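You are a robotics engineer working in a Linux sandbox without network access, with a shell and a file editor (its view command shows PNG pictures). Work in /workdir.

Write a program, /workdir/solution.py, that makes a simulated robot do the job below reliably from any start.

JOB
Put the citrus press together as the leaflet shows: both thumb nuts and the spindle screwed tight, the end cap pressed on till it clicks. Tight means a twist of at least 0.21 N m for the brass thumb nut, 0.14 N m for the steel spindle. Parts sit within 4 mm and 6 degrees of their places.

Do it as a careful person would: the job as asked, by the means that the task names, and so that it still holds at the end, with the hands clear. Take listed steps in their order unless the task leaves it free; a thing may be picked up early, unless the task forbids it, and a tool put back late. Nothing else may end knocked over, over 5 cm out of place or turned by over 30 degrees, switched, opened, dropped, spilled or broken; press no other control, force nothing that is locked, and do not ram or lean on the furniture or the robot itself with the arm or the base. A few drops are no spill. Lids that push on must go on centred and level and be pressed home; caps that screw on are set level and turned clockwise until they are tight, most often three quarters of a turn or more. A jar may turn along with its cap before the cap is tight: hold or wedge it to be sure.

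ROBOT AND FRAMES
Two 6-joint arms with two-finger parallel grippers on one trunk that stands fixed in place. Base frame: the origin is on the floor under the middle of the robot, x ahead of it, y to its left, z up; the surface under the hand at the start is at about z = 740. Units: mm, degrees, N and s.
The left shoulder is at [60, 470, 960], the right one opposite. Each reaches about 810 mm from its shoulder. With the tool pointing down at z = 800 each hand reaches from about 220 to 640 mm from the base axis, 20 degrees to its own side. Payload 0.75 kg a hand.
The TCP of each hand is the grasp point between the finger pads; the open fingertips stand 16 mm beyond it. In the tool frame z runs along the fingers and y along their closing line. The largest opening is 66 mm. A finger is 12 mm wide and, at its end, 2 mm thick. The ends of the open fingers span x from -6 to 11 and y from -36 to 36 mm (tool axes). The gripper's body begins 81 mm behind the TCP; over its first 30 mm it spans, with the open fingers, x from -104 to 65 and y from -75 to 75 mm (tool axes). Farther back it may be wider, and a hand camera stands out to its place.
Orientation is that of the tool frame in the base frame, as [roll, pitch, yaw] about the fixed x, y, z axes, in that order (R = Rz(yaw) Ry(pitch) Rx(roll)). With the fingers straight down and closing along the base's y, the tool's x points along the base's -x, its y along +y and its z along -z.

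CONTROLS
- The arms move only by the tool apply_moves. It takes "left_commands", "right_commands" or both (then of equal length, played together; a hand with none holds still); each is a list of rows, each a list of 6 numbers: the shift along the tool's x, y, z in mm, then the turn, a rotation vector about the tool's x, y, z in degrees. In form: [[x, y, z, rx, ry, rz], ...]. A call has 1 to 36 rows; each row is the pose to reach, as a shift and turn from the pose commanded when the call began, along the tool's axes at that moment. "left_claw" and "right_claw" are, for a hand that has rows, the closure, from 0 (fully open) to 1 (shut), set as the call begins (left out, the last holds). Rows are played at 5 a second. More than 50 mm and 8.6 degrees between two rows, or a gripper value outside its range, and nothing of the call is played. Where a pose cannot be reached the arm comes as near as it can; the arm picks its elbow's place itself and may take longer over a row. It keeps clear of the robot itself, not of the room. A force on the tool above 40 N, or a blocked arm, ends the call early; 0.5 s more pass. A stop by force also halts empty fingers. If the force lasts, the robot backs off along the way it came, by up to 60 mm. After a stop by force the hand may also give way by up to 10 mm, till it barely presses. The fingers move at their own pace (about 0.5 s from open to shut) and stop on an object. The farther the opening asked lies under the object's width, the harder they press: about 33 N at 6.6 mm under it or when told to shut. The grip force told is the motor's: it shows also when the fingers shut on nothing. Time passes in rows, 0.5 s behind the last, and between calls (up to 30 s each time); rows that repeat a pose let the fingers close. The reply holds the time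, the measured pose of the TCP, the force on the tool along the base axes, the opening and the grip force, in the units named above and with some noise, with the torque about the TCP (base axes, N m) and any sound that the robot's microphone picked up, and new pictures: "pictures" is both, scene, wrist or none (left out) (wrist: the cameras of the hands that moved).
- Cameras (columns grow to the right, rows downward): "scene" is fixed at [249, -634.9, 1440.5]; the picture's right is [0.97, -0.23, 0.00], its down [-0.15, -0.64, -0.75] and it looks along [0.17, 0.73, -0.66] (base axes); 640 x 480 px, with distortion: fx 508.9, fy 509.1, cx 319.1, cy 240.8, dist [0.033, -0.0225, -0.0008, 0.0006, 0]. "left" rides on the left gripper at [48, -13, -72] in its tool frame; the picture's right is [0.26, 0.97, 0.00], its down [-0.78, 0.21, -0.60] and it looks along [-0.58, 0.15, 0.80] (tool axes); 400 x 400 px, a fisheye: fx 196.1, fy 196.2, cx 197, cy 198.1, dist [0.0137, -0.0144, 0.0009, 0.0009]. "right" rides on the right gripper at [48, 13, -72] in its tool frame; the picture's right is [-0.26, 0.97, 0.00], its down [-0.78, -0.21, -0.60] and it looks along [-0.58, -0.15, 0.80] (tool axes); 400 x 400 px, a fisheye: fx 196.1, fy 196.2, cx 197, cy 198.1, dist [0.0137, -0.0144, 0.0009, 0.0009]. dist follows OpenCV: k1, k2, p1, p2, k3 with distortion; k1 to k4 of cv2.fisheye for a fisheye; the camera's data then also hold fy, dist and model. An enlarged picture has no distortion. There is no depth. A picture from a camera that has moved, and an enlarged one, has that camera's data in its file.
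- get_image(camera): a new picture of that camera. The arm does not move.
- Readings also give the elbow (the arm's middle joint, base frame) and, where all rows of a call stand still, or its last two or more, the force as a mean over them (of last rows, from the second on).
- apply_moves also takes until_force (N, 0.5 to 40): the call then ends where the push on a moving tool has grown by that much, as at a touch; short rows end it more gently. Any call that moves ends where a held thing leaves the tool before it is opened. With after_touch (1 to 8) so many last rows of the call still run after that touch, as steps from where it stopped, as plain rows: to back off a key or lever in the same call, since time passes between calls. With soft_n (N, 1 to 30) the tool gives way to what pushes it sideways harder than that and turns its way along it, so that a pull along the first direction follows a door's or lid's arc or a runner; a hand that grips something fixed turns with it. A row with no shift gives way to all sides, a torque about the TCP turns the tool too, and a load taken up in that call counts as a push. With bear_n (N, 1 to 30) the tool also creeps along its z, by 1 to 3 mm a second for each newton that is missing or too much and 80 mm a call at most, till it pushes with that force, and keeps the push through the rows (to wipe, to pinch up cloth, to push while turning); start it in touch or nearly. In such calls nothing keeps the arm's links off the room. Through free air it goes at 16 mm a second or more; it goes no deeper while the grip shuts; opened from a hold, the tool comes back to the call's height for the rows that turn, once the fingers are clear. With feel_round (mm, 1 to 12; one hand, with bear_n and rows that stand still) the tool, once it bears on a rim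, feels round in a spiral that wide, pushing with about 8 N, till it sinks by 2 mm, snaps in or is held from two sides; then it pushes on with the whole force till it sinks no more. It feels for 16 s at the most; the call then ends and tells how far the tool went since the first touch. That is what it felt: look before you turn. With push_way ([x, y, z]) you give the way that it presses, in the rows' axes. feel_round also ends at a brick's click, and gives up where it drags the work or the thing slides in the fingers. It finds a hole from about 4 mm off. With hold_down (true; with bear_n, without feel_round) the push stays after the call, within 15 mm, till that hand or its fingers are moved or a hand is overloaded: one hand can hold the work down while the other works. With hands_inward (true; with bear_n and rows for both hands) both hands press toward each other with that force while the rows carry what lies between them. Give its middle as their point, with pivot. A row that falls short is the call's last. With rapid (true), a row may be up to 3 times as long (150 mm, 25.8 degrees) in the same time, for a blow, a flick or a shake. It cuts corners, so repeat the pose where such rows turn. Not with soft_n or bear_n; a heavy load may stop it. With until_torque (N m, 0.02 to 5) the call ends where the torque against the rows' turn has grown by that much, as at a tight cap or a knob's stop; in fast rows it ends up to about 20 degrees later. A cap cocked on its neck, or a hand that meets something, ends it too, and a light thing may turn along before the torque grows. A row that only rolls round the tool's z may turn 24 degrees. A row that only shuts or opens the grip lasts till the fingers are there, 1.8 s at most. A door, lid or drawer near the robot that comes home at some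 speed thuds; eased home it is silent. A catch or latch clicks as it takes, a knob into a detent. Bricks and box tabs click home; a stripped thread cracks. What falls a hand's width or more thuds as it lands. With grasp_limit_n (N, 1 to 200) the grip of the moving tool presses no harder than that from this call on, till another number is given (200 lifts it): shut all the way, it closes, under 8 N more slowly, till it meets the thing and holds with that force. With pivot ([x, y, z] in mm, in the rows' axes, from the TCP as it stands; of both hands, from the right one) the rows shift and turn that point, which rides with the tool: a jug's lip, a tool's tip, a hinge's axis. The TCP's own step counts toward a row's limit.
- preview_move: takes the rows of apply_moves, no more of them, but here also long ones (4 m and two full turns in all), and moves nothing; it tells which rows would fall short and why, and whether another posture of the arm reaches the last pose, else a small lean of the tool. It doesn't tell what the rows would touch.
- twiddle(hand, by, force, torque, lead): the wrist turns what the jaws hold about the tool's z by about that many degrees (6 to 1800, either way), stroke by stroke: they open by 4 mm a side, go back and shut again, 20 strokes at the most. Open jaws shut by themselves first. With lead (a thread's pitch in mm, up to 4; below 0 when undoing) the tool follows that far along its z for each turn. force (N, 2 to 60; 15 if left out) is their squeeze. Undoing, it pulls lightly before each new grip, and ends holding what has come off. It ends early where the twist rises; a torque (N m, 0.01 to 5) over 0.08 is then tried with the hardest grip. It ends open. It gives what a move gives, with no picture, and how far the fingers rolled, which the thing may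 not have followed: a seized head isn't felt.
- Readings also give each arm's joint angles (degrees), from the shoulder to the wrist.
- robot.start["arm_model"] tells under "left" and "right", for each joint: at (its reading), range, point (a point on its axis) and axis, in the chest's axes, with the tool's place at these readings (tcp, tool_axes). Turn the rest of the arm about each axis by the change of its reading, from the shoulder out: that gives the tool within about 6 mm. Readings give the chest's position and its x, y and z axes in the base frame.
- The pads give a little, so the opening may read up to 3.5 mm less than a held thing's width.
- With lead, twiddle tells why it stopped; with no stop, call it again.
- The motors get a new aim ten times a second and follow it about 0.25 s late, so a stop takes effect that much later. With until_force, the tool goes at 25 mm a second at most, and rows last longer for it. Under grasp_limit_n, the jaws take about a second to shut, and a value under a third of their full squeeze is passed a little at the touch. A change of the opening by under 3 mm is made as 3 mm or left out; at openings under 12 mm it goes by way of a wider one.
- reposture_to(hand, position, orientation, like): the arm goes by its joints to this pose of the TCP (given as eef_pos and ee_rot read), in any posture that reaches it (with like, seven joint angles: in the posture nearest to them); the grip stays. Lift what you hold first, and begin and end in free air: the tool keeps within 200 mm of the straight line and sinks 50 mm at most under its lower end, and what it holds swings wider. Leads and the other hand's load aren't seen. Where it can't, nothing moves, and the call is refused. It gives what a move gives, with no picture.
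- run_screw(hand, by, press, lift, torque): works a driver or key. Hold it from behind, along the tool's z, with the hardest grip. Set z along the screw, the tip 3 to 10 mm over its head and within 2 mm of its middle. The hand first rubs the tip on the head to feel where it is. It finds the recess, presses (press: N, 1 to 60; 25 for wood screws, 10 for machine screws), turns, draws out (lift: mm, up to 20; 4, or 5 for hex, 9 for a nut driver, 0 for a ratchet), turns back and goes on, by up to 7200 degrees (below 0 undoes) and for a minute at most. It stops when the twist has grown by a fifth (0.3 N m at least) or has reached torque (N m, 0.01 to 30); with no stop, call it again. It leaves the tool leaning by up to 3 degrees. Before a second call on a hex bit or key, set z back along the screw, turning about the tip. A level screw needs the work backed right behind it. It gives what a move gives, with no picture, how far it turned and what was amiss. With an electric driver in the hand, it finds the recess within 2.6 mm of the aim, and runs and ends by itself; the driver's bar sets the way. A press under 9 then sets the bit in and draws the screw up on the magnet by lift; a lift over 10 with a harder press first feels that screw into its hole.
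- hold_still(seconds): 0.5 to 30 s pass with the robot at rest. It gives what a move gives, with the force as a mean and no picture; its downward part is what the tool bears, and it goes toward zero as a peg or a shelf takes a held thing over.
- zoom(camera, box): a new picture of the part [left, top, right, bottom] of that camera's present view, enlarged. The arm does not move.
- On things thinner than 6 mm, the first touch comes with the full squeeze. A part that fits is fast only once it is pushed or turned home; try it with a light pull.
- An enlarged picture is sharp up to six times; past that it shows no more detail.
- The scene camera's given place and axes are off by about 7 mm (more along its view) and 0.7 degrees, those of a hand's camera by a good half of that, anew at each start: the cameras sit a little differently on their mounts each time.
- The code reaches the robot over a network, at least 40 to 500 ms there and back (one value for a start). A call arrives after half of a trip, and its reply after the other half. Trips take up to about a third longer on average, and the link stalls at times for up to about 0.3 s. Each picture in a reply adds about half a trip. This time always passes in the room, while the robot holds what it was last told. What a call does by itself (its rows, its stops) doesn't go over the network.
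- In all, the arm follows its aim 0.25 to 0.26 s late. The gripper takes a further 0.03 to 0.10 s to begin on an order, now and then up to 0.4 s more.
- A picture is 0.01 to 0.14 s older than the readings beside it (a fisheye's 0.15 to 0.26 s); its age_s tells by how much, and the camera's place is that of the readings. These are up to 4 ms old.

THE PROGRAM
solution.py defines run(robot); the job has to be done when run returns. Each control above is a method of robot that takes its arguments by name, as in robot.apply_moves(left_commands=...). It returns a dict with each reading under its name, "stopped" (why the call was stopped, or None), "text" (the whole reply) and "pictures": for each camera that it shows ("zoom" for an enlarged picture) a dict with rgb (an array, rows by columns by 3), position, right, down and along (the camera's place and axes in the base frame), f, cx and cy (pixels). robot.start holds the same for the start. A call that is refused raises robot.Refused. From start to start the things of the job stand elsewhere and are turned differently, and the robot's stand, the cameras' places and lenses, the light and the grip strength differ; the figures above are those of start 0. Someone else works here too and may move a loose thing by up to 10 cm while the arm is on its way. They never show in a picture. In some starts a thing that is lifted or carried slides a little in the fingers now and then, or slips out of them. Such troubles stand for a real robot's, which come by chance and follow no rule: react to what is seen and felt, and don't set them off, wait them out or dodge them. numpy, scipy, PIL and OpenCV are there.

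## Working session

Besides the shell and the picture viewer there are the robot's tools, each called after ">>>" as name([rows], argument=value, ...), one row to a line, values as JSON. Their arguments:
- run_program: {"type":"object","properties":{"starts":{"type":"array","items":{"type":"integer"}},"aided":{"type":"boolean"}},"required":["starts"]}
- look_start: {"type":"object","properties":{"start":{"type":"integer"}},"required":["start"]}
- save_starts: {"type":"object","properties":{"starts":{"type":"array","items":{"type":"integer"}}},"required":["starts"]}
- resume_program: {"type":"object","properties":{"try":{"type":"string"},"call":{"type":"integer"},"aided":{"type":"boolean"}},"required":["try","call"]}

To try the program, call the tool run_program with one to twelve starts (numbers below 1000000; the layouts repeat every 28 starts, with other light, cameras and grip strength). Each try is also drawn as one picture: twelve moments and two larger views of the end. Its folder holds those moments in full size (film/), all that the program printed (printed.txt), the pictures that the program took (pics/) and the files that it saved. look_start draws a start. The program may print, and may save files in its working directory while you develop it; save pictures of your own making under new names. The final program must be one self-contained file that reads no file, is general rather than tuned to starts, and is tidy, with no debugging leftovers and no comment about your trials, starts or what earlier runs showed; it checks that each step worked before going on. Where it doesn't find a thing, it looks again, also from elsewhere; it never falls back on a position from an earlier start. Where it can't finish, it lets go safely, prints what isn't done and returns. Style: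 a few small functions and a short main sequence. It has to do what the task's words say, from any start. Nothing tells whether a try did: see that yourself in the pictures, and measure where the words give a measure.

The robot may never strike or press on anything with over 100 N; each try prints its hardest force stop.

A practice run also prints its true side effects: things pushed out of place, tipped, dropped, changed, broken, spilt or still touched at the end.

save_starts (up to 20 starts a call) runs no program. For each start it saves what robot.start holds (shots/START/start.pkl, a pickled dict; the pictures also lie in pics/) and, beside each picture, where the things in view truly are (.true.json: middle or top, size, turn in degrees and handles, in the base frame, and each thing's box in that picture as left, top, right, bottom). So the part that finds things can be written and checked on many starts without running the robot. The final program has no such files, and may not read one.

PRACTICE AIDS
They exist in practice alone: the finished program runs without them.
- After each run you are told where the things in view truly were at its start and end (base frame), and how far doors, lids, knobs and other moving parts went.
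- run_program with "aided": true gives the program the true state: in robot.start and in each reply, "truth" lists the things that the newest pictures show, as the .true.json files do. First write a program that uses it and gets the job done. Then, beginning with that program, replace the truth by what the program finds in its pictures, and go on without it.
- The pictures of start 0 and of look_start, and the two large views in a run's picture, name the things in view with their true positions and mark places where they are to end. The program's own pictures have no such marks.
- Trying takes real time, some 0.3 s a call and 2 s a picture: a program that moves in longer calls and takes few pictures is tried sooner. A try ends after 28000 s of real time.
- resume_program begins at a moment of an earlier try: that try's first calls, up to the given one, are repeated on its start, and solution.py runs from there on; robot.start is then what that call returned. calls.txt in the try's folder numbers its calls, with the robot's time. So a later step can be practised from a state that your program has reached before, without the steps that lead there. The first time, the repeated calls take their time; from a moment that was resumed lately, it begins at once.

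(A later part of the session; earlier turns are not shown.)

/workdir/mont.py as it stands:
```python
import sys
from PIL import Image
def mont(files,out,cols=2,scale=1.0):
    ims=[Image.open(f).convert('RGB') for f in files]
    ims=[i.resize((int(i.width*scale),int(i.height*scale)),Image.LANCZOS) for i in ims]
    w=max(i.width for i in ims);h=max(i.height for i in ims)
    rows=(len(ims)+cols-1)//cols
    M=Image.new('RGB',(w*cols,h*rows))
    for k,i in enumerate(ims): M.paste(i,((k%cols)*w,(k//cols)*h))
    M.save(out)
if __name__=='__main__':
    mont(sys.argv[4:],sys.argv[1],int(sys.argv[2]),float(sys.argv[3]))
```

>>> run_program(starts=[13,14,16,18,20,21,22,23])

```text
start 13: the program ran to its end; ended at 2933 s after 1913 calls; force stops 0; side effects: none; picture: runs/033_start13/film.png
truly, at the start (base frame, mm): press base middle [480.0, -20.0, 857.0], turned -90.0 degrees; black drip dish middle [569.0, 321.0, 747.0], turned -15.0 degrees; juice beaker middle [607.0, -57.0, 770.0], turned -135.0 degrees; wide red bracket middle [569.0, 202.0, 744.0], turned -170.0 degrees; juice cone middle [332.0, -157.0, 754.0], turned 160.0 degrees; brass pip sieve middle [297.0, 6.0, 748.0], turned -49.0 degrees; ribbed reamer middle [355.0, -286.0, 757.0], turned 42.0 degrees; black sleeve middle [496.0, -143.0, 782.0], turned 120.0 degrees; return spring middle [638.0, -229.0, 767.0], turned -66.0 degrees; black sleeve middle [283.0, -239.0, 782.0], turned -142.0 degrees; return spring middle [637.0, -172.0, 767.0], turned -6.0 degrees; domed press plate middle [412.0, 200.0, 751.0], turned 108.0 degrees; narrow red bridge middle [312.0, 156.0, 747.0], turned -102.0 degrees; black handwheel middle [337.0, -380.0, 746.0], turned 111.0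 degrees; brass thumb nut middle [343.0, -114.0, 747.0], turned 52.0 degrees; brass thumb nut middle [371.0, -16.0, 747.0], turned -126.0 degrees
truly, at the end (base frame, mm): press base middle [432.0, 132.0, 857.0], turned -117.0 degrees; black drip dish middle [433.0, 131.0, 761.0], turned -3.0 degrees; juice beaker middle [434.0, 131.0, 788.0], turned 4.0 degrees; wide red bracket middle [432.0, 131.0, 849.0], turned -117.0 degrees; juice cone middle [433.0, 131.0, 847.0], turned -152.0 degrees; brass pip sieve middle [433.0, 130.0, 863.0], turned -76.0 degrees; ribbed reamer middle [433.0, 129.0, 881.0], turned 33.0 degrees; black sleeve middle [459.0, 183.0, 802.0], turned 109.0 degrees; return spring middle [406.0, 81.0, 880.0], turned -15.0 degrees; black sleeve middle [406.0, 80.0, 802.0], turned 147.0 degrees; return spring middle [459.0, 183.0, 880.0], turned 113.0 degrees; domed press plate middle [433.0, 132.0, 919.0], turned 63.0 degrees; narrow red bridge middle [432.0, 131.0, 954.0], turned -117.0 degrees; black handwheel middle [432.0, 132.0, 983.0], turned 118.0 degrees; brass thumb nut middle [459.0, 183.0, 968.0], turned 75.0 degrees; brass thumb nut middle [405.0, 80.0, 968.0], turned 145.0 degrees

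start 14: the program ran to its end; ended at 2602 s after 1818 calls; force stops 0; side effects: none; picture: runs/033_start14/film.png
truly, at the start (base frame, mm): press base middle [500.0, 97.0, 857.0], turned 178.0 degrees; black drip dish middle [645.0, 324.0, 747.0], turned 90.0 degrees; juice beaker middle [619.0, 241.0, 770.0], turned 57.0 degrees; wide red bracket middle [504.0, 354.0, 744.0], turned 82.0 degrees; juice cone middle [304.0, 10.0, 754.0], turned 119.0 degrees; brass pip sieve middle [317.0, 131.0, 748.0], turned -91.0 degrees; ribbed reamer middle [365.0, -254.0, 757.0], turned 172.0 degrees; black sleeve middle [309.0, -169.0, 782.0], turned -126.0 degrees; return spring middle [352.0, -109.0, 767.0], turned 70.0 degrees; black sleeve middle [660.0, -243.0, 782.0], turned 164.0 degrees; return spring middle [308.0, -234.0, 767.0], turned -63.0 degrees; domed press plate middle [377.0, 331.0, 751.0], turned -95.0 degrees; narrow red bridge middle [296.0, 371.0, 747.0], turned -92.0 degrees; black handwheel middle [358.0, 12.0, 746.0], turned -8.0 degrees; brass thumb nut middle [527.0, -16.0, 747.0], turned 13.0 degrees; brass thumb nut middle [526.0, 202.0, 747.0], turned -61.0 degrees
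truly, at the end (base frame, mm): press base middle [396.0, 135.0, 857.0], turned 171.0 degrees; black drip dish middle [397.0, 135.0, 761.0], turned 37.0 degrees; juice beaker middle [398.0, 134.0, 788.0], turned -49.0 degrees; wide red bracket middle [396.0, 135.0, 849.0], turned 171.0 degrees; juice cone middle [396.0, 134.0, 847.0], turned 171.0 degrees; brass pip sieve middle [396.0, 134.0, 863.0], turned -28.0 degrees; ribbed reamer middle [397.0, 134.0, 881.0], turned -89.0 degrees; black sleeve middle [339.0, 144.0, 802.0], turned -71.0 degrees; return spring middle [339.0, 143.0, 880.0], turned 105.0 degrees; black sleeve middle [454.0, 127.0, 802.0], turned -173.0 degrees; return spring middle [454.0, 127.0, 880.0], turned -71.0 degrees; domed press plate middle [396.0, 135.0, 919.0], turned -8.0 degrees; narrow red bridge middle [397.0, 134.0, 954.0], turned -9.0 degrees; black handwheel middle [358.0, 12.0, 746.0], turned -8.0 degrees; brass thumb nut middle [453.0, 126.0, 968.0], turned -7.0 degrees; brass thumb nut middle [339.0, 144.0, 968.0], turned -105.0 degrees

start 16: the program ran to its end; ended at 2548 s after 1595 calls; force stops 0; side effects: none; picture: runs/033_start16/film.png
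truly, at the start (base frame, mm): press base middle [461.0, -34.0, 857.0], turned -90.0 degrees; black drip dish middle [628.0, 287.0, 747.0], turned 135.0 degrees; juice beaker middle [585.0, -10.0, 770.0], turned -85.0 degrees; wide red bracket middle [534.0, 222.0, 744.0], turned -91.0 degrees; juice cone middle [662.0, -284.0, 754.0], turned -86.0 degrees; brass pip sieve middle [276.0, -176.0, 748.0], turned -2.0 degrees; ribbed reamer middle [343.0, -364.0, 757.0], turned 24.0 degrees; black sleeve middle [363.0, 24.0, 782.0], turned -138.0 degrees; return spring middle [646.0, -167.0, 767.0], turned 90.0 degrees; black sleeve middle [567.0, -87.0, 782.0], turned -17.0 degrees; return spring middle [373.0, -243.0, 767.0], turned 78.0 degrees; domed press plate middle [394.0, 155.0, 751.0], turned -99.0 degrees; narrow red bridge middle [285.0, 259.0, 747.0], turned -93.0 degrees; black handwheel middle [338.0, -89.0, 746.0], turned 168.0 degrees; brass thumb nut middle [537.0, 90.0, 747.0], turned 36.0 degrees; brass thumb nut middle [288.0, -21.0, 747.0], turned -77.0 degrees
truly, at the end (base frame, mm): press base middle [398.0, 109.0, 857.0], turned -117.0 degrees; black drip dish middle [399.0, 108.0, 761.0], turned 78.0 degrees; juice beaker middle [400.0, 107.0, 788.0], turned -36.0 degrees; wide red bracket middle [399.0, 108.0, 849.0], turned 63.0 degrees; juice cone middle [400.0, 109.0, 847.0], turned -67.0 degrees; brass pip sieve middle [400.0, 108.0, 863.0], turned 62.0 degrees; ribbed reamer middle [401.0, 107.0, 881.0], turned 117.0 degrees; black sleeve middle [424.0, 160.0, 802.0], turned -163.0 degrees; return spring middle [373.0, 57.0, 880.0], turned 124.0 degrees; black sleeve middle [373.0, 57.0, 802.0], turned 2.0 degrees; return spring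 middle [425.0, 160.0, 880.0], turned -159.0 degrees; domed press plate middle [399.0, 109.0, 919.0], turned -117.0 degrees; narrow red bridge middle [399.0, 109.0, 954.0], turned -117.0 degrees; black handwheel middle [399.0, 108.0, 983.0], turned 156.0 degrees; brass thumb nut middle [372.0, 57.0, 968.0], turned 24.0 degrees; brass thumb nut middle [424.0, 160.0, 968.0], turned -38.0 degrees

start 18: the program ran to its end; ended at 3376 s after 1781 calls; force stops 0; side effects: none; picture: runs/033_start18/film.png
truly, at the start (base frame, mm): press base middle [531.0, -34.0, 857.0], turned -179.0 degrees; black drip dish middle [664.0, 101.0, 747.0], turned -170.0 degrees; juice beaker middle [503.0, 263.0, 770.0], turned 164.0 degrees; wide red bracket middle [480.0, 120.0, 744.0], turned -90.0 degrees; juice cone middle [631.0, -224.0, 754.0], turned 171.0 degrees; brass pip sieve middle [326.0, -398.0, 748.0], turned -3.0 degrees; ribbed reamer middle [331.0, -114.0, 757.0], turned 3.0 degrees; black sleeve middle [660.0, -333.0, 782.0], turned -20.0 degrees; return spring middle [364.0, -458.0, 767.0], turned -43.0 degrees; black sleeve middle [284.0, -470.0, 782.0], turned -46.0 degrees; return spring middle [362.0, -225.0, 767.0], turned 165.0 degrees; domed press plate middle [396.0, 165.0, 751.0], turned 85.0 degrees; narrow red bridge middle [312.0, 176.0, 747.0], turned -103.0 degrees; black handwheel middle [291.0, -252.0, 746.0], turned 81.0 degrees; brass thumb nut middle [282.0, -46.0, 747.0], turned -57.0 degrees; brass thumb nut middle [381.0, -89.0, 747.0], turned -179.0 degrees
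truly, at the end (base frame, mm): press base middle [461.0, 155.0, 857.0], turned -145.0 degrees; black drip dish middle [462.0, 154.0, 761.0], turned -160.0 degrees; juice beaker middle [463.0, 154.0, 788.0], turned -173.0 degrees; wide red bracket middle [461.0, 154.0, 849.0], turned 35.0 degrees; juice cone middle [462.0, 153.0, 847.0], turned 176.0 degrees; brass pip sieve middle [462.0, 153.0, 863.0], turned 2.0 degrees; ribbed reamer middle [462.0, 152.0, 881.0], turned 7.0 degrees; black sleeve middle [509.0, 188.0, 802.0], turned -105.0 degrees; return spring middle [509.0, 187.0, 880.0], turned -69.0 degrees; black sleeve middle [413.0, 122.0, 802.0], turned -55.0 degrees; return spring middle [413.0, 122.0, 880.0], turned 170.0 degrees; domed press plate middle [460.0, 154.0, 919.0], turned -145.0 degrees; narrow red bridge middle [461.0, 155.0, 954.0], turned 35.0 degrees; black handwheel middle [461.0, 155.0, 983.0], turned 142.0 degrees; brass thumb nut middle [413.0, 122.0, 968.0], turned -91.0 degrees; brass thumb nut middle [508.0, 188.0, 968.0], turned 130.0 degrees

start 20: the program ran to its end; ended at 2770 s after 1918 calls; force stops 0; side effects: none; picture: runs/033_start20/film.png
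truly, at the start (base frame, mm): press base middle [476.0, -6.0, 857.0], turned -93.0 degrees; black drip dish middle [611.0, 26.0, 747.0], turned 105.0 degrees; juice beaker middle [604.0, 116.0, 770.0], turned 169.0 degrees; wide red bracket middle [488.0, 180.0, 744.0], turned 101.0 degrees; juice cone middle [306.0, -134.0, 754.0], turned -92.0 degrees; brass pip sieve middle [318.0, -182.0, 748.0], turned 165.0 degrees; ribbed reamer middle [338.0, -265.0, 757.0], turned 33.0 degrees; black sleeve middle [645.0, -106.0, 782.0], turned -100.0 degrees; return spring middle [388.0, -56.0, 767.0], turned -66.0 degrees; black sleeve middle [596.0, -113.0, 782.0], turned 177.0 degrees; return spring middle [650.0, -391.0, 767.0], turned 8.0 degrees; domed press plate middle [623.0, 330.0, 751.0], turned -16.0 degrees; narrow red bridge middle [312.0, 243.0, 747.0], turned -99.0 degrees; black handwheel middle [304.0, -43.0, 746.0], turned 50.0 degrees; brass thumb nut middle [393.0, 179.0, 747.0], turned 106.0 degrees; brass thumb nut middle [361.0, 53.0, 747.0], turned 111.0 degrees
truly, at the end (base frame, mm): press base middle [378.0, 75.0, 857.0], turned -161.0 degrees; black drip dish middle [377.0, 75.0, 761.0], turned 76.0 degrees; juice beaker middle [378.0, 75.0, 788.0], turned -115.0 degrees; wide red bracket middle [378.0, 76.0, 849.0], turned 19.0 degrees; juice cone middle [378.0, 75.0, 847.0], turned -76.0 degrees; brass pip sieve middle [379.0, 74.0, 863.0], turned -102.0 degrees; ribbed reamer middle [379.0, 74.0, 881.0], turned 124.0 degrees; black sleeve middle [432.0, 94.0, 802.0], turned -36.0 degrees; return spring middle [433.0, 93.0, 880.0], turned 89.0 degrees; black sleeve middle [323.0, 57.0, 802.0], turned -165.0 degrees; return spring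 middle [323.0, 57.0, 880.0], turned 39.0 degrees; domed press plate middle [377.0, 76.0, 919.0], turned 19.0 degrees; narrow red bridge middle [377.0, 75.0, 954.0], turned 19.0 degrees; black handwheel middle [322.0, -68.0, 746.0], turned 50.0 degrees; brass thumb nut middle [401.0, 212.0, 747.0], turned -140.0 degrees; brass thumb nut middle [323.0, 56.0, 968.0], turned 78.0 degrees

start 21: the program ran to its end; ended at 189 s after 130 calls; force stops 0; side effects: none; picture: runs/033_start21/film.png
truly, at the start (base frame, mm): press base middle [540.0, 17.0, 857.0], turned -22.0 degrees; black drip dish middle [662.0, 262.0, 747.0], turned 96.0 degrees; juice beaker middle [606.0, 159.0, 770.0], turned 105.0 degrees; wide red bracket middle [511.0, 197.0, 744.0], turned -79.0 degrees; juice cone middle [467.0, -137.0, 755.0], turned -12.0 degrees; brass pip sieve middle [333.0, -171.0, 748.0], turned -102.0 degrees; ribbed reamer middle [315.0, -250.0, 757.0], turned -138.0 degrees; black sleeve middle [292.0, -365.0, 782.0], turned 12.0 degrees; return spring middle [377.0, -355.0, 767.0], turned -179.0 degrees; black sleeve middle [404.0, -139.0, 782.0], turned -2.0 degrees; return spring middle [650.0, -332.0, 767.0], turned 105.0 degrees; domed press plate middle [389.0, 226.0, 751.0], turned -77.0 degrees; narrow red bridge middle [291.0, 222.0, 747.0], turned 109.0 degrees; black handwheel middle [357.0, -70.0, 746.0], turned 91.0 degrees; brass thumb nut middle [340.0, 35.0, 747.0], turned -180.0 degrees; brass thumb nut middle [293.0, 100.0, 747.0], turned -92.0 degrees
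truly, at the end (base frame, mm): press base middle [540.0, 17.0, 857.0], turned -22.0 degrees; black drip dish middle [662.0, 262.0, 747.0], turned 96.0 degrees; juice beaker middle [606.0, 159.0, 770.0], turned 105.0 degrees; wide red bracket middle [511.0, 197.0, 744.0], turned -79.0 degrees; juice cone middle [467.0, -137.0, 755.0], turned -12.0 degrees; brass pip sieve middle [333.0, -171.0, 748.0], turned -102.0 degrees; ribbed reamer middle [315.0, -250.0, 757.0], turned -138.0 degrees; black sleeve middle [292.0, -365.0, 782.0], turned 12.0 degrees; return spring middle [377.0, -355.0, 767.0], turned -179.0 degrees; black sleeve middle [404.0, -139.0, 782.0], turned -2.0 degrees; return spring middle [650.0, -332.0, 767.0], turned 105.0 degrees; domed press plate middle [389.0, 226.0, 751.0], turned -77.0 degrees; narrow red bridge middle [291.0, 222.0, 747.0], turned 109.0 degrees; black handwheel middle [357.0, -70.0, 746.0], turned 91.0 degrees; brass thumb nut middle [340.0, 35.0, 747.0], turned -180.0 degrees; brass thumb nut middle [293.0, 100.0, 747.0], turned -92.0 degrees

start 22: the program ran to its end; ended at 3326 s after 2039 calls; force stops 0; side effects: none; picture: runs/033_start22/film.png
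truly, at the start (base frame, mm): press base middle [533.0, 117.0, 857.0], turned -169.0 degrees; black drip dish middle [355.0, 142.0, 747.0], turned 62.0 degrees; juice beaker middle [693.0, 358.0, 770.0], turned 175.0 degrees; wide red bracket middle [546.0, 354.0, 744.0], turned -128.0 degrees; juice cone middle [355.0, -120.0, 754.0], turned -177.0 degrees; brass pip sieve middle [291.0, -71.0, 748.0], turned -134.0 degrees; ribbed reamer middle [341.0, -193.0, 757.0], turned 112.0 degrees; black sleeve middle [643.0, -59.0, 782.0], turned 175.0 degrees; return spring middle [331.0, -263.0, 767.0], turned -27.0 degrees; black sleeve middle [715.0, -169.0, 782.0], turned 17.0 degrees; return spring middle [280.0, -262.0, 767.0], turned -103.0 degrees; domed press plate middle [381.0, 350.0, 751.0], turned -99.0 degrees; narrow red bridge middle [310.0, 320.0, 747.0], turned -90.0 degrees; black handwheel middle [297.0, 36.0, 746.0], turned 131.0 degrees; brass thumb nut middle [370.0, 225.0, 747.0], turned -143.0 degrees; brass thumb nut middle [473.0, -21.0, 747.0], turned -70.0 degrees
truly, at the end (base frame, mm): press base middle [427.0, 128.0, 857.0], turned -138.0 degrees; black drip dish middle [426.0, 128.0, 761.0], turned 112.0 degrees; juice beaker middle [427.0, 128.0, 788.0], turned 161.0 degrees; wide red bracket middle [427.0, 129.0, 849.0], turned -138.0 degrees; juice cone middle [427.0, 128.0, 847.0], turned -57.0 degrees; brass pip sieve middle [427.0, 128.0, 863.0], turned 178.0 degrees; ribbed reamer middle [428.0, 128.0, 881.0], turned 69.0 degrees; black sleeve middle [384.0, 89.0, 802.0], turned -125.0 degrees; return spring middle [471.0, 167.0, 880.0], turned 104.0 degrees; black sleeve middle [470.0, 167.0, 802.0], turned 57.0 degrees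; return spring middle [385.0, 89.0, 880.0], turned -136.0 degrees; domed press plate middle [427.0, 128.0, 919.0], turned 42.0 degrees; narrow red bridge middle [427.0, 128.0, 954.0], turned 42.0 degrees; black handwheel middle [427.0, 128.0, 983.0], turned 143.0 degrees; brass thumb nut middle [384.0, 89.0, 968.0], turned -114.0 degrees; brass thumb nut middle [470.0, 167.0, 968.0], turned -98.0 degrees

start 23: the program ran to its end; ended at 3308 s after 1942 calls; force stops 0; side effects: none; picture: runs/033_start23/film.png
truly, at the start (base frame, mm): press base middle [553.0, -110.0, 857.0], turned -17.0 degrees; black drip dish middle [645.0, 40.0, 747.0], turned -30.0 degrees; juice beaker middle [488.0, 287.0, 770.0], turned 103.0 degrees; wide red bracket middle [511.0, 138.0, 744.0], turned 92.0 degrees; juice cone middle [362.0, -245.0, 754.0], turned -136.0 degrees; brass pip sieve middle [362.0, 20.0, 748.0], turned -114.0 degrees; ribbed reamer middle [357.0, -382.0, 757.0], turned -142.0 degrees; black sleeve middle [524.0, 5.0, 782.0], turned 53.0 degrees; return spring middle [349.0, -78.0, 767.0], turned 171.0 degrees; black sleeve middle [782.0, -393.0, 782.0], turned 139.0 degrees; return spring middle [568.0, -451.0, 767.0], turned 143.0 degrees; domed press plate middle [673.0, 224.0, 751.0], turned -22.0 degrees; narrow red bridge middle [372.0, 242.0, 747.0], turned 50.0 degrees; black handwheel middle [385.0, -182.0, 746.0], turned -14.0 degrees; brass thumb nut middle [417.0, 137.0, 747.0], turned -11.0 degrees; brass thumb nut middle [615.0, 118.0, 747.0], turned -97.0 degrees
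truly, at the end (base frame, mm): press base middle [359.0, 116.0, 857.0], turned -66.0 degrees; black drip dish middle [360.0, 115.0, 761.0], turned 35.0 degrees; juice beaker middle [360.0, 114.0, 788.0], turned 136.0 degrees; wide red bracket middle [360.0, 115.0, 849.0], turned -66.0 degrees; juice cone middle [360.0, 115.0, 847.0], turned -172.0 degrees; brass pip sieve middle [360.0, 115.0, 863.0], turned -75.0 degrees; ribbed reamer middle [360.0, 115.0, 881.0], turned 122.0 degrees; black sleeve middle [336.0, 168.0, 802.0], turned -9.0 degrees; return spring middle [336.0, 168.0, 880.0], turned 166.0 degrees; black sleeve middle [383.0, 63.0, 802.0], turned -153.0 degrees; return spring middle [383.0, 62.0, 880.0], turned 91.0 degrees; domed press plate middle [360.0, 115.0, 919.0], turned -66.0 degrees; narrow red bridge middle [359.0, 115.0, 954.0], turned -66.0 degrees; black handwheel middle [359.0, 115.0, 983.0], turned 38.0 degrees; brass thumb nut middle [336.0, 169.0, 968.0], turned 2.0 degrees; brass thumb nut middle [383.0, 63.0, 968.0], turned -125.0 degrees
```

```bash
cd /workdir; python3 sm.py 033
```

```text
== 033_start13 plate:l0 brack:l25 towed [472 89] 91 
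  296.0 #204 Trouble: the left arm went another way [approach, travel, fly, follow, follow]
   towed [429 128] 63 dish:l45 OK beake:r35 beake:l60 OK sleev:r55 ~ OK sleev:l55 ~ OK brack:l35 (STOP#549) 
  830.5 #549 Trouble: stopped in row 15 (left hand): the held thing left the tool; the commanded pose is now the measured one [travel, fly, follow, follow, play]
   brack:l10 ~ OK cone:l60 OK sieve:l0 OK reame:r0 reame:l0 (seated true ) OK sprin:r35 ~ OK sprin:r35 sprin:l35 OK plate:l0 ~ ~ OK bridg:l0 ~ OK nut:l25 OK n25 n29 n32 OK nut:l25 OK (STOP#1457) 
  2240.4 #1457 Trouble: stopped in row 3 (left hand): the held thing left the tool; the commanded pose is now the measured one [screw_on, run_down, roll]
   OK n25 n22 n26 n17 OK spind:r55 OK n22 n26 OK handw:r45 OK cap:r48 OK (snap#1906) OK 
  2931.8 #1913 The press is put together. 
   | 2931.8 s, real 3206 s cpu 308 s 257 MB
== 033_start14 sieve:l0 towed [427 146] -17 towed [397 141] -8 dish:l45 OK beake:l60 OK sleev:r55 OK sleev:r62 OK brack:l10 OK cone:l0 OK sieve:l0 OK reame:r45 OK sprin:l35 (seated true ) OK sprin:r55 OK plate:l0 OK bridg:l0 OK nut:l0 ~ OK n32 n32 OK nut:r48 (STOP#913) 
  1491.0 #913 Trouble: stopped in row 4 (right hand): the held thing left the tool; the commanded pose is now the measured one [go, go, follow, follow, play]
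   nut:r48 OK 
  1789.8 #1115 Trouble: the left hand stays 5 mm off its aim [screw_on, steer]
   OK n40 OK 
  1962.4 #1252 Trouble: the spindle cannot be got to its place [screw_on, put_in, fetch, next_move]
   
  2067.2 #1347 Trouble: the spindle cannot be got to its place [screw_on, put_in, fetch, next_move]
   
  2169.3 #1440 Trouble: the spindle cannot be got to its place [screw_on, put_in, fetch, next_move]
   
  2271.1 #1531 Trouble: the spindle cannot be got to its place [screw_on, put_in, fetch, next_move]
   
  2373.7 #1624 Trouble: the spindle cannot be got to its place [screw_on, put_in, fetch, next_move]
   
  2476.8 #1718 Trouble: the spindle cannot be got to its place [screw_on, put_in, fetch, next_move]
   
  2579.0 #1809 Trouble: the spindle cannot be got to its place [screw_on, put_in, fetch, next_move]
   
  2602.2 #1818 Given up (too many tries). Not done: spindle, handwheel, end cap [run]
   | 2602.2 s, real 2927 s cpu 617 s 257 MB
== 033_start16 plate:l0 sleev:l0 towed [447 73] -87 sleev:l0 towed [402 109] -115 dish:l45 OK beake:l60 OK sleev:l62 ~ OK sleev:r62 OK brack:l10 
  674.9 #434 Trouble: the bracket is not where it was [put_in, fetch, pick, approach, confirm]
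   brack:l10 ~ OK cone:r25 cone:l45 OK sieve:l45 OK reame:r0 reame:l45 OK sprin:r35 sprin:l35 OK sprin:r35 OK plate:l0 OK bridg:l0 ~ OK nut:l0 OK n33 OK nut:l25 OK n37 OK spind:r90 spind:l70 ~ OK n26 OK handw:l25 OK cap:l37 OK (snap#1588) OK 
  2546.7 #1595 The press is put together. 
   | 2546.7 s, real 2684 s cpu 308 s 270 MB
== 033_start18 MISSING ['spindle'] plate:l0 beake:l25 brack:l0 brack:r35 towed [488 20] 33 towed [461 72] 68 towed [455 157] 35 beake:l35 dish:l45 OK beake:l60 OK sleev:r55 OK sleev:r35 sleev:l55 OK bridg:r44 brack:r35 brack:l10 OK cone:r25 cone:l60 OK sieve:r0 sieve:l45 OK reame:l35 OK sprin:r55 ~ OK sprin:r35 sprin:l35 ~ OK plate:l0 OK bridg:r35 
  1902.5 #1023 Trouble: the bridge is not where it was [fetch, set_down, pick, approach, confirm]
   bridg:r25 bridg:l0 OK nut:l0 OK n27 n29 n30 OK nut:l25 ~ OK n29 n31 OK spind:r90 spind:l40 ~ OK n29 OK handw:r0 handw:l0 OK cap:l37 OK (snap#1774) OK 
  3374.5 #1781 The press is put together. 
   | 3374.5 s, real 3380 s cpu 360 s 270 MB
== 033_start20 brack:l10 nut:l0 (STOP#160) 
  228.0 #160 Trouble: stopped in row 5 (left hand): the held thing left the tool; the commanded pose is now the measured one [go, go, follow, follow, play]
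   brack:l0 sprin:r35 nut:l0 towed [424 32] 54 sprin:l35 nut:l0 handw:r0 
  747.3 #405 Trouble: the handwheel is not where it was [bring_base_near, set_down, pick, approach, confirm]
   towed [376 71] 18 beake:l50 dish:l45 ~ OK beake:r50 OK sleev:r62 OK sleev:r62 OK brack:l10 OK cone:r45 OK sieve:r45 (STOP#853) (thud#853) 
  1428.6 #853 Trouble: stopped in row 10 (right hand): the held thing left the tool; the commanded pose is now the measured one [travel, fly, follow, follow, play]
   sieve:r45 ~ OK reame:r45 OK sprin:r35 ~ OK sprin:l35 OK plate:l0 OK bridg:l0 OK nut:l0 OK n35 OK 
  2160.7 #1356 Trouble: the thumb nut cannot be got to its place [screw_on, put_in, fetch, next_move]
   
  2259.3 #1449 Trouble: the thumb nut cannot be got to its place [screw_on, put_in, fetch, next_move]
   
  2356.8 #1540 Trouble: the thumb nut cannot be got to its place [screw_on, put_in, fetch, next_move]
   
  2454.4 #1633 Trouble: the thumb nut cannot be got to its place [screw_on, put_in, fetch, next_move]
   
  2552.6 #1727 Trouble: the thumb nut cannot be got to its place [screw_on, put_in, fetch, next_move]
   
  2651.4 #1819 Trouble: the thumb nut cannot be got to its place [screw_on, put_in, fetch, next_move]
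   
  2748.4 #1910 Trouble: the thumb nut cannot be got to its place [screw_on, put_in, fetch, next_move]
   
  2769.5 #1918 Given up (too many tries). Not done: thumb nut, spindle, handwheel, end cap [run]
   | 2769.5 s, real 2761 s cpu 544 s 271 MB
== 033_start21 
  189.1 #130 Given up (the base was not found). Not done: drip dish, beaker, sleeve, sleeve, bracket, juice cone, pip sieve, reamer, spring, spring, press plate, bridge, thumb nut, thumb nut, spindle, handwheel, end cap [run, survey,
   | 189.1 s, real 316 s cpu 79 s 132 MB
== 033_start22 dish:l0 (STOP#161) 
  251.8 #161 Trouble: stopped in row 2 (left hand): the arm was blocked; the commanded pose is now the measured one [bring_base_near, tow, strain, play]
   (STOP#259) 
  373.3 #259 Trouble: stopped in row 2 (left hand): the arm was blocked; the commanded pose is now the measured one [bring_base_near, tow, strain, play]
   dish:l45 OK beake:l50 ~ OK sleev:r55 ~ OK sleev:r55 sleev:l62 OK brack:l10 (STOP#580) (thud#580) 
  906.1 #580 Trouble: stopped in row 8 (left hand): the held thing left the tool; the commanded pose is now the measured one [travel, fly, follow, follow, play]
   brack:l10 OK cone:r0 cone:l0 
  1166.9 #768 Trouble: the juice cone is not where it was [put_in, fetch, pick, approach, confirm]
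   cone:r25 cone:l0 OK sieve:l0 OK reame:r0 reame:l0 OK sprin:r35 OK sprin:r35 sprin:l35 OK plate:l0 (STOP#1224) 
  1892.3 #1224 Trouble: stopped in row 7 (left hand): the held thing left the tool; the commanded pose is now the measured one [go, go, follow, follow, play]
   MISSING ['press plate'] plate:l0 OK bridg:l0 ~ OK nut:l0 (STOP#1452) (thud#1452) 
  2218.6 #1452 Trouble: stopped in row 5 (left hand): the held thing left the tool; the commanded pose is now the measured one [go, go, follow, follow, play]
   nut:l25 OK n37 OK nut:l38 OK n35 OK spind:r90 spind:r70 OK n29 OK handw:l0 OK cap:l0 OK (snap#2032) OK 
  3324.0 #2039 The press is put together. 
   | 3324.0 s, real 3177 s cpu 361 s 248 MB
== 033_start23 bridg:l0 sleev:l35 cap:l37 sieve:r0 nut:l0 brack:l0 towed [495 -52] -40 sleev:l0 brack:l0 towed [440  20] -51 towed [390 100] -56 sleev:r0 towed [359 112] -66 dish:l45 (STOP#484) (thud#484) 
  872.3 #484 Trouble: stopped in row 15 (left hand): the held thing left the tool; the commanded pose is now the measured one [go, go, follow, follow, play]
   MISSING ['drip dish'] OK beake:l60 OK sleev:l55 OK sleev:r55 OK brack:l10 OK cone:r60 OK sieve:r45 
  1422.6 #828 Trouble: the pip sieve is not where it was [put_in, fetch, pick, approach, confirm]
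   sieve:r45 OK reame:r45 OK sprin:l35 OK sprin:r35 (seated false) (seated false) 
  1840.9 #1102 Trouble: the spring does not sit in its place [put_in, release, inspect]
   sprin:l35 OK plate:l35 plate:l0 ~ OK bridg:l0 OK nut:l0 OK n34 OK nut:l38 OK n27 n29 n29 OK spind:r90 spind:r70 OK n27 OK handw:r45 OK cap:l0 OK (snap#1935) OK 
  3306.2 #1942 The press is put together. 
   | 3306.2 s, real 3332 s cpu 365 s 269 MB
```

```bash
cd /workdir; for d in runs/033_*; do echo $d $(stat -c %y $d/ck_survey.pkl 2>/dev/null | cut -c12-19) $(stat -c %y $d/dbg.txt | cut -c12-19); done; cat runs/033_start21/dbg.txt | cut -c1-200 | head -90; ls runs/033_start21 | head -80 | tr '\n' ' '
```

```text
runs/033_start13 20:26:15 21:16:27
runs/033_start14 20:26:50 21:11:44
runs/033_start16 20:27:30 21:07:54
runs/033_start18 20:27:30 21:19:20
runs/033_start20 20:26:41 21:09:11
runs/033_start21 20:28:29
runs/033_start22 20:26:58 21:16:06
runs/033_start23 20:27:14 21:18:33
   7.0 #3     follow l 16 to [  4. -28. 124. -40.  70.  75.] dq [-0.4  0.3 -0.3  0.7  0.1 -0.8]
  11.4 #12   sight (np.float32(0.81), 529)
  16.5 #13     follow l 17 to [-68.  -3. 104.  47.  59.  20.] dq [ 0.  -0.1 -0.1 -0.3  0.1  0.3]
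  17.3 #15   cal l 15 base 0.73 n572 s1.1
  29.6 #18     follow l 44 to [ -14.  -18.  141. -106.   42.  -65.] dq [ 0.1 -0.  -0.1  0.6 -0.1 -0.2]
  30.4 #20   cal l 20 base 0.84 n649 s0.8
  36.8 #22     follow l 24 to [ -2.  10.  92. -53.  85.  19.] dq [-0.1  0.3 -0.4  0.4  0.1 -0.3]
  37.5 #24   cal l 24 base 0.84 n635 s0.4
  41.7 #27   cal l 27 base 0.78 n531 s1.3
  45.3 #38   cal l 38 base 0.75 n333 s0.9
  49.1 #46   cal l 46 base 0.86 n446 s1.0
  52.8 #54   cal l 54 base 0.96 n78 s0.8
  57.6 #61     follow l 16 to [  8. -30. 128. -47.  68.  82.] dq [-0.   0.4 -0.1  0.4  0.   0.3]
  58.3 #69   sight None
  58.3 #70   sight None
  77.1 #77   sight None
  77.1 #78   sight None
 104.6 #81     follow r 44 to [ 13. -17. 141. 105.  43.  65.] dq [ 0.2  0.  -0.1 -0.3 -0.3  0. ]
 105.3 #88   sight None
 105.3 #89   sight None
 127.2 #91     follow r 24 to [  2.  10.  92.  53.  86. -20.] dq [-0.   0.2 -0.5 -0.4  0.1  0.4]
 127.9 #97   sight None
 139.9 #98     follow r 18 to [ 72.   7.  82. -34.  79.  18.] dq [ 0.1 -0.1 -0.3  0.5  0.2 -0.2]
 140.7 #105   sight None
 155.2 #107     follow r 20 to [ 46. -26. 137. -71.  10. -62.] dq [ 0.3  0.1 -0.2  1.4  0.7 -1.5]
 155.9 #113   sight None
 155.9 #114   sight None
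 178.3 #117     follow r 43 to [  6.   0. 105.  63.  74.  22.] dq [-0.1  0.   0.1 -0.3  0.  -0.1]
 179.1 #124   sight (np.float32(0.81), 444)
 183.0 #127     go r by [ 0.  0. 15.] err [-0.5 -0.7 -2.2] 0.56 F [-0.  0. -3.] 
 188.4 #129     follow r 20 to [ 43. -21. 118.   3.  42.  -5.] dq [-0.2 -0.1 -0.1 -0.2  0.5  0.1]
 189.1 #130 PRINT Given up (the base was not found). Not done: drip dish, beaker, sleeve, sleeve, bracket, juice cone, pip sieve, reamer, spring, spring, press plate, bridge, thumb nut, thumb nut, spi
 189.1 #130 real 316 s cpu 79 s 132 MB
calls.txt dbg.txt film film.png log.pkl pics printed.txt solution.py v0015.jpg v0020.jpg v0024.jpg v0027.jpg v0038.jpg v0046.jpg v0054.jpg 
```

```bash
cd /workdir; cat dev/dbg.py dev/replay.py dl.sh; ls runs/033_start14 | grep ck_; grep -n "spindle" runs/033_start14/dbg.txt | cut -c1-600 | tail -3;  grep -n "MISSING" runs/033_start20/dbg.txt | cut -c1-1200 | tail -1
```

```text
import pickle,time,os,sys,base64,zlib,traceback
np.set_printoptions(precision=2,suppress=True,linewidth=200)
DBG={'t':0,'n':0,'truth':[],'log':[],'pics':True,'t0':time.time()}
def say(*a):
    with open('dbg.txt','a') as f: print('%6.1f #%d'%(DBG['t'],DBG['n']),*a,file=f)
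_call=World.call
def call(self,control,**k):
    before=[(a.command.copy(),a.reading.copy()) for a in self.arms]
    r=_call(self,control,**k);DBG['n']+=1;DBG['t']=r['time_s'];DBG['r']=r
    DBG['log'].append((control,k,before,{x:y for x,y in r.items() if x not in('pictures','truth')},DBG['n']))
    if r['stopped']: say(control,'STOPPED',r['stopped'])
    if r.get('heard'): say('HEARD',r['heard'])
    return r
World.call=call
_zoom=Arm.zoom
def zoom(self,points):
    v=_zoom(self,points)
    if v: DBG['n']+=1;v.n=DBG['n'];DBG['view']=v
    return v
Arm.zoom=zoom
_fit=fit
def fit(*a):
    s=_fit(*a);DBG['seen']=s;return s
_refine=World.refine
def refine(self,view,thing,*a,**k):
    DBG['seen']=None;ok=_refine(self,view,thing,*a,**k);s=DBG['seen']
    note=s and '%s%s %.2f n%d s%.1f'%('' if ok else 'X ',thing.kind.name.split()[-1],s.found,s.count,s.surprise)
    if s and 'notes' in DBG: DBG['notes'].append(note)
    elif thing.kind is BASE and view and 'notes' not in DBG:
        say('  cal',view.camera.arm.name[0],view.n,note)
        if DBG['pics']: cv2.imwrite('v%04d.jpg'%view.n,label(overlay(view,[thing]),'#%d'%view.n)[...,::-1])
    return ok
World.refine=refine
_examine=World.examine
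def examine(self,arm,centre,radius,tries=2):
    DBG['notes']=[];DBG['view']=None;r=_examine(self,arm,centre,radius,tries);v=DBG['view']
    say('  look',arm.name[0],'r%d'%radius,'; '.join(DBG.pop('notes')))
    if v and DBG['pics']:
        im=overlay(v,list(r),others=self.things,robot=DBG.get('robot',False));label(im,'#%d %s'%(v.n,arm.name[0]));cv2.imwrite('v%04d.jpg'%v.n,im[...,::-1],[1,92])
    return r
World.examine=examine
import types
def checkpoint(world,name,extra=None):
    m=types.ModuleType(__name__);m.__dict__.update(globals());old=sys.modules.get(__name__);sys.modules[__name__]=m
    r=world.robot;world.robot=Kept(r.start)
    pickle.dump((world,DBG['n'],extra),open('ck_%s.pkl'%name,'wb'));world.robot=r;say('CHECKPOINT',name)
class Kept:
    def __init__(s,start): s.start=start
class Unp(pickle.Unpickler):
    def find_class(s,m,n): return globals()[n] if m in('<run_path>','__main__') else super().find_class(m,n)
class Resumed:
    def __init__(s,robot,start): s.robot=robot;s.start=start
    def __getattr__(s,k): return getattr(s.robot,k)
def restore(robot,path):
    world,n,extra=Unp(open(path,'rb')).load()
    if robot: world.robot=Resumed(robot,world.robot.start)
    DBG['n']=n;return world
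Kind.__reduce__=lambda s:(kind_named,(s.name,))
def kind_named(n): return [k for k in LOOSE+[BASE] if k.name==n][0]
View.__getstate__=lambda s:{k:v for k,v in s.__dict__.items() if k not in('ridges','outlook')}
def show_things(world):
    say(' '.join('%s(%.0f,%.0f,%.0f%s)'%(t.kind.name.split()[-1][:5],*t.middle[:2],t.pose[2,3]-TABLE,',T%.0f'%angle(t.pose[:3,2],UP) if t.pose[2,2]<.999 else '') for t in world.things),'MISSING',[k.name for k in missing(world)])
def finish():
    pickle.dump(DBG['log'],open('log.pkl','wb'));import resource;say('real %.0f s cpu %.0f s %d MB'%(time.time()-DBG['t0'],time.process_time(),resource.getrusage(0).ru_maxrss>>10))
_follow=Arm.follow
def follow(self,path,touching=False,**k):
    _follow(self,path,touching,**k)
    if len(path)>14 and DBG.get('moves',True): say('    follow',self.name[0],len(path),'to',path[-1].round(),'dq',(self.joints-path[-1]).round(1))
Arm.follow=follow
_go=Arm.go
def go(self,*poses,**k):
    A=self.pose;_go(self,*poses,**k)
    if DBG.get('moves',True):
        F=np.array(DBG['r'][self.name+'_ft_force'])
        say('    go',self.name[0],'by',(poses[-1][:3,3]-A[:3,3]).round(1),'err',(self.pose[:3,3]-poses[-1][:3,3]).round(1),'%.2f'%norm(twist(self.pose,poses[-1])[3:]),'F',F.round(),'T' if k.get('touching') else '')
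Arm.go=go
def guarded(f,*a):
    try: f(*a)
    except Exception: say(traceback.format_exc()[-1500:])
    finish()
import json
def replies(run):
    "yields (n, control, reply or picture)"
    log=[l for l in pickle.load(open(f'{run}/log.pkl','rb'))];k=0;files=iter(sorted(glob.glob(f'{run}/pics/*_zoom.json'),key=lambda f:int(f.split('/')[-1].split('_')[0])))
    for line in open(f'{run}/calls.txt'):
        n,_,_,c=line.split()[:4];n=int(n)
        if c=='zoom':
            f=next(files);p=json.load(open(f));p['rgb']=cv2.imread(f[:-4]+'png')[...,::-1];yield n,c,p
        elif k<len(log): yield n,c,log[k][3];k+=1
def views_of(run,w,upto=10**9):
    for n,c,r in replies(run):
        if n>upto: break
        if c=='zoom':
            a=min(w.arms,key=lambda a:norm((tool_at(a.side,a.reading)@a.given_mount)[:3,3]-r['position']))
            a.stand(a.reading,camera_pose(r)@inv(a.given_mount));v=View(r,a);v.n=n;yield a,v
        else:
            for a in w.arms: a.read(r)
class Replay:
    "plays back a run's replies whatever is asked"
    class Refused(Exception): pass
    def __init__(s,run,start=None):
        s.start=start or pickle.load(open(f'/workdir/shots/{int(run.split("start")[-1].split("_")[0])}/start.pkl','rb'));s.it=replies(run)
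    def __getattr__(s,c):
        def f(**k):
            n,got,r=next(s.it)
            if got!=c: raise SystemExit(f'replay diverged at {n}: asked {c}, recorded {got}')
            return {'pictures':{'zoom':r}} if c=='zoom' else r
        return f
#!/bin/bash
# dl.sh run from to
awk -F'#' -v a=$2 -v b=$3 '{split($2,x," "); if (x[1]>=a && x[1]<=b) print}' /workdir/runs/$1/dbg.txt | cut -c1-${4:-190}
ck_beaker.pkl
ck_bracket.pkl
ck_bridge.pkl
ck_cone.pkl
ck_dish.pkl
ck_nut+.pkl
ck_nut-.pkl
ck_plate.pkl
ck_reamer.pkl
ck_sieve.pkl
ck_sleeve+.pkl
ck_sleeve-.pkl
ck_spring+.pkl
ck_spring-.pkl
ck_survey.pkl
ck_towed.pkl
1007:2476.8 #1718 PRINT Trouble: the spindle cannot be got to its place ['screw_on', 'put_in', 'fetch', 'next_move']
1026:2579.0 #1809 PRINT Trouble: the spindle cannot be got to its place ['screw_on', 'put_in', 'fetch', 'next_move']
1029:2602.2 #1818 PRINT Given up (too many tries). Not done: spindle, handwheel, end cap ['run']
1048:2729.4 #1904 base(377,73,0) sleev(322,55,20) sleev(431,91,20) rack(500,-274,-0) bridg(376,72,207) cap(599,-64,-0) sprin(322,54,114) reame(378,72,125) brack(377,73,105) dish(376,72,14) cone(376,75,95) nut(322,54,221) plate(376,73,168) beake(377,72,18) sprin(432,90,114) spind(513,-405,13,T90) nut(401,210,15,T180) handw(320,-70,-0) sieve(377,72,115) MISSING []
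```

```bash
cd /workdir; grep "MISSING" runs/033_start14/dbg.txt | cut -c1-700 | tail -1; ls runs/033_start21/pics | grep png | tr '\n' ' ' | cut -c1-1500; sed -n 60,80p runs/033_start21/calls.txt | cut -c1-150
```

```text
2559.8 #1803 base(397,142,0) sleev(455,134,20) sleev(340,150,20) bridg(398,141,207) rack(511,-161,-0) brack(397,142,105) dish(398,142,14) cap(483,9,-0) reame(398,142,125) cone(397,142,94) handw(361,18,-0) sprin(456,134,113) nut(340,150,221) sieve(397,141,115) plate(397,143,168) beake(399,141,19) sprin(339,149,112) spind(626,-50,13,T90) nut(455,134,221) MISSING []
000_left.png 000_right.png 000_scene.png 008_zoom.png 009_zoom.png 010_zoom.png 011_zoom.png 012_zoom.png 013_zoom.png 017_zoom.png 024_zoom.png 029_zoom.png 032_zoom.png 033_zoom.png 035_zoom.png 036_zoom.png 037_zoom.png 038_zoom.png 039_zoom.png 040_zoom.png 041_zoom.png 044_zoom.png 045_zoom.png 046_zoom.png 047_zoom.png 048_zoom.png 049_zoom.png 053_zoom.png 054_zoom.png 055_zoom.png 056_zoom.png 057_zoom.png 058_zoom.png 061_zoom.png 062_zoom.png 063_zoom.png 064_zoom.png 065_zoom.png 066_zoom.png 068_zoom.png 071_zoom.png 072_zoom.png 074_zoom.png 075_zoom.png 076_zoom.png 077_zoom.png 078_zoom.png 079_zoom.png 084_zoom.png 085_zoom.png 086_zoom.png 087_zoom.png 088_zoom.png 089_zoom.png 097_zoom.png 098_zoom.png 099_zoom.png 100_zoom.png 101_zoom.png 102_zoom.png 103_zoom.png 109_zoom.png 110_zoom.png 111_zoom.png 112_zoom.png 113_zoom.png 117_zoom.png 118_zoom.png 119_zoom.png 120_zoom.png 121_zoom.png 122_zoom.png 127_zoom.png 128_zoom.png 129_zoom.png 130_zoom.png 131_zoom.png 132_zoom.png 139_zoom.png 140_zoom.png 141_zoom.png 142_zoom.png 143_zoom.png 144_zoom.png 
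60 53.5 s zoom
61 57.6 s apply_moves
62 58.3 s reposture_to
63 58.4 s zoom
64 58.5 s zoom
65 58.5 s zoom
66 58.6 s zoom
67 58.7 s zoom
68 58.8 s zoom
69 59.0 s zoom
70 66.5 s zoom
71 76.3 s apply_moves
72 77.1 s reposture_to
73 77.1 s zoom
74 77.2 s zoom
75 77.3 s zoom
76 77.4 s zoom
77 77.5 s zoom
78 84.7 s zoom
79 97.8 s apply_moves
80 101.6 s apply_moves
```

>>> save_starts(starts=[20,21,22,23])

```text
shots/20: start.pkl, pics/000_scene.true.json, pics/000_right.true.json, pics/000_left.true.json
shots/21: start.pkl, pics/000_scene.true.json, pics/000_right.true.json, pics/000_left.true.json
shots/22: start.pkl, pics/000_scene.true.json, pics/000_right.true.json, pics/000_left.true.json
shots/23: start.pkl, pics/000_scene.true.json, pics/000_right.true.json, pics/000_left.true.json
```

```bash
cd /workdir; cat dev/show.py; ls runs/033_start21/pics/*_zoom.png | sed -n '36,90p' | tr '\n' ' ' | sed 's/runs.033_start21.pics.//g'; python3 mont.py /tmp/m.png 4 0.95 runs/033_start21/pics/{078,079,088,089,102,103,113,122,131,132,143,144}_zoom.png
```

```text
def overlay(view,things,scale=1,robot=False,others=None,col=(0,255,0),im=None):
    if im is None: im=cv2.resize(np.uint8(np.clip(view.image,0,255)),None,fx=scale,fy=scale,interpolation=cv2.INTER_CUBIC)
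    C=inv(view.camera.pose)
    for t in things:
        E=view.edges_of(t.kind,C@t.pose,[o for o in (others or things) if o is not t],3)
        for a in view.project(carry(C@t.pose,E[:,:3])): im[int((a[1]+.5)*scale),int((a[0]+.5)*scale)]=col
    if robot:
        for T,h in view.robot_pieces():
            on=abs(h.heights(h.corners).T)<.01
            for i,j in itertools.combinations(range(len(h.corners)),2):
                if (on[i]&on[j]).sum()>=2:
                    P=carry(C@T,segment(h.corners[i],h.corners[j],1.)[:,:3]);u=view.project(P[P[:,2]>5])
                    for a in u[view.shows(u)]: im[int((a[1]+.5)*scale),int((a[0]+.5)*scale)]=(0,255,255)
    return im
def sheet(ims,cols,out,cell=None):
    if cell: ims=[cv2.resize(i,None,fx=cell/max(i.shape[:2]),fy=cell/max(i.shape[:2]),interpolation=cv2.INTER_AREA) if max(i.shape[:2])!=cell else i for i in ims]
    h=max(i.shape[0] for i in ims);w=max(i.shape[1] for i in ims);R=(len(ims)+cols-1)//cols
    S=np.zeros((h*R,w*cols,3),np.uint8)
    for k,i in enumerate(ims): S[k//cols*h:k//cols*h+i.shape[0],k%cols*w:k%cols*w+i.shape[1]]=i
    cv2.imwrite(out,S[...,::-1])
def label(im,text,y=16):
    cv2.putText(im,text,(4,y),0,.5,(0,0,0),3);cv2.putText(im,text,(4,y),0,.5,(255,255,255),1);return im
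066_zoom.png 068_zoom.png 071_zoom.png 072_zoom.png 074_zoom.png 075_zoom.png 076_zoom.png 077_zoom.png 078_zoom.png 079_zoom.png 084_zoom.png 085_zoom.png 086_zoom.png 087_zoom.png 088_zoom.png 089_zoom.png 097_zoom.png 098_zoom.png 099_zoom.png 100_zoom.png 101_zoom.png 102_zoom.png 103_zoom.png 109_zoom.png 110_zoom.png 111_zoom.png 112_zoom.png 113_zoom.png 117_zoom.png 118_zoom.png 119_zoom.png 120_zoom.png 121_zoom.png 122_zoom.png 127_zoom.png 128_zoom.png 129_zoom.png 130_zoom.png 131_zoom.png 132_zoom.png 139_zoom.png 140_zoom.png 141_zoom.png 142_zoom.png 143_zoom.png 144_zoom.png 
```

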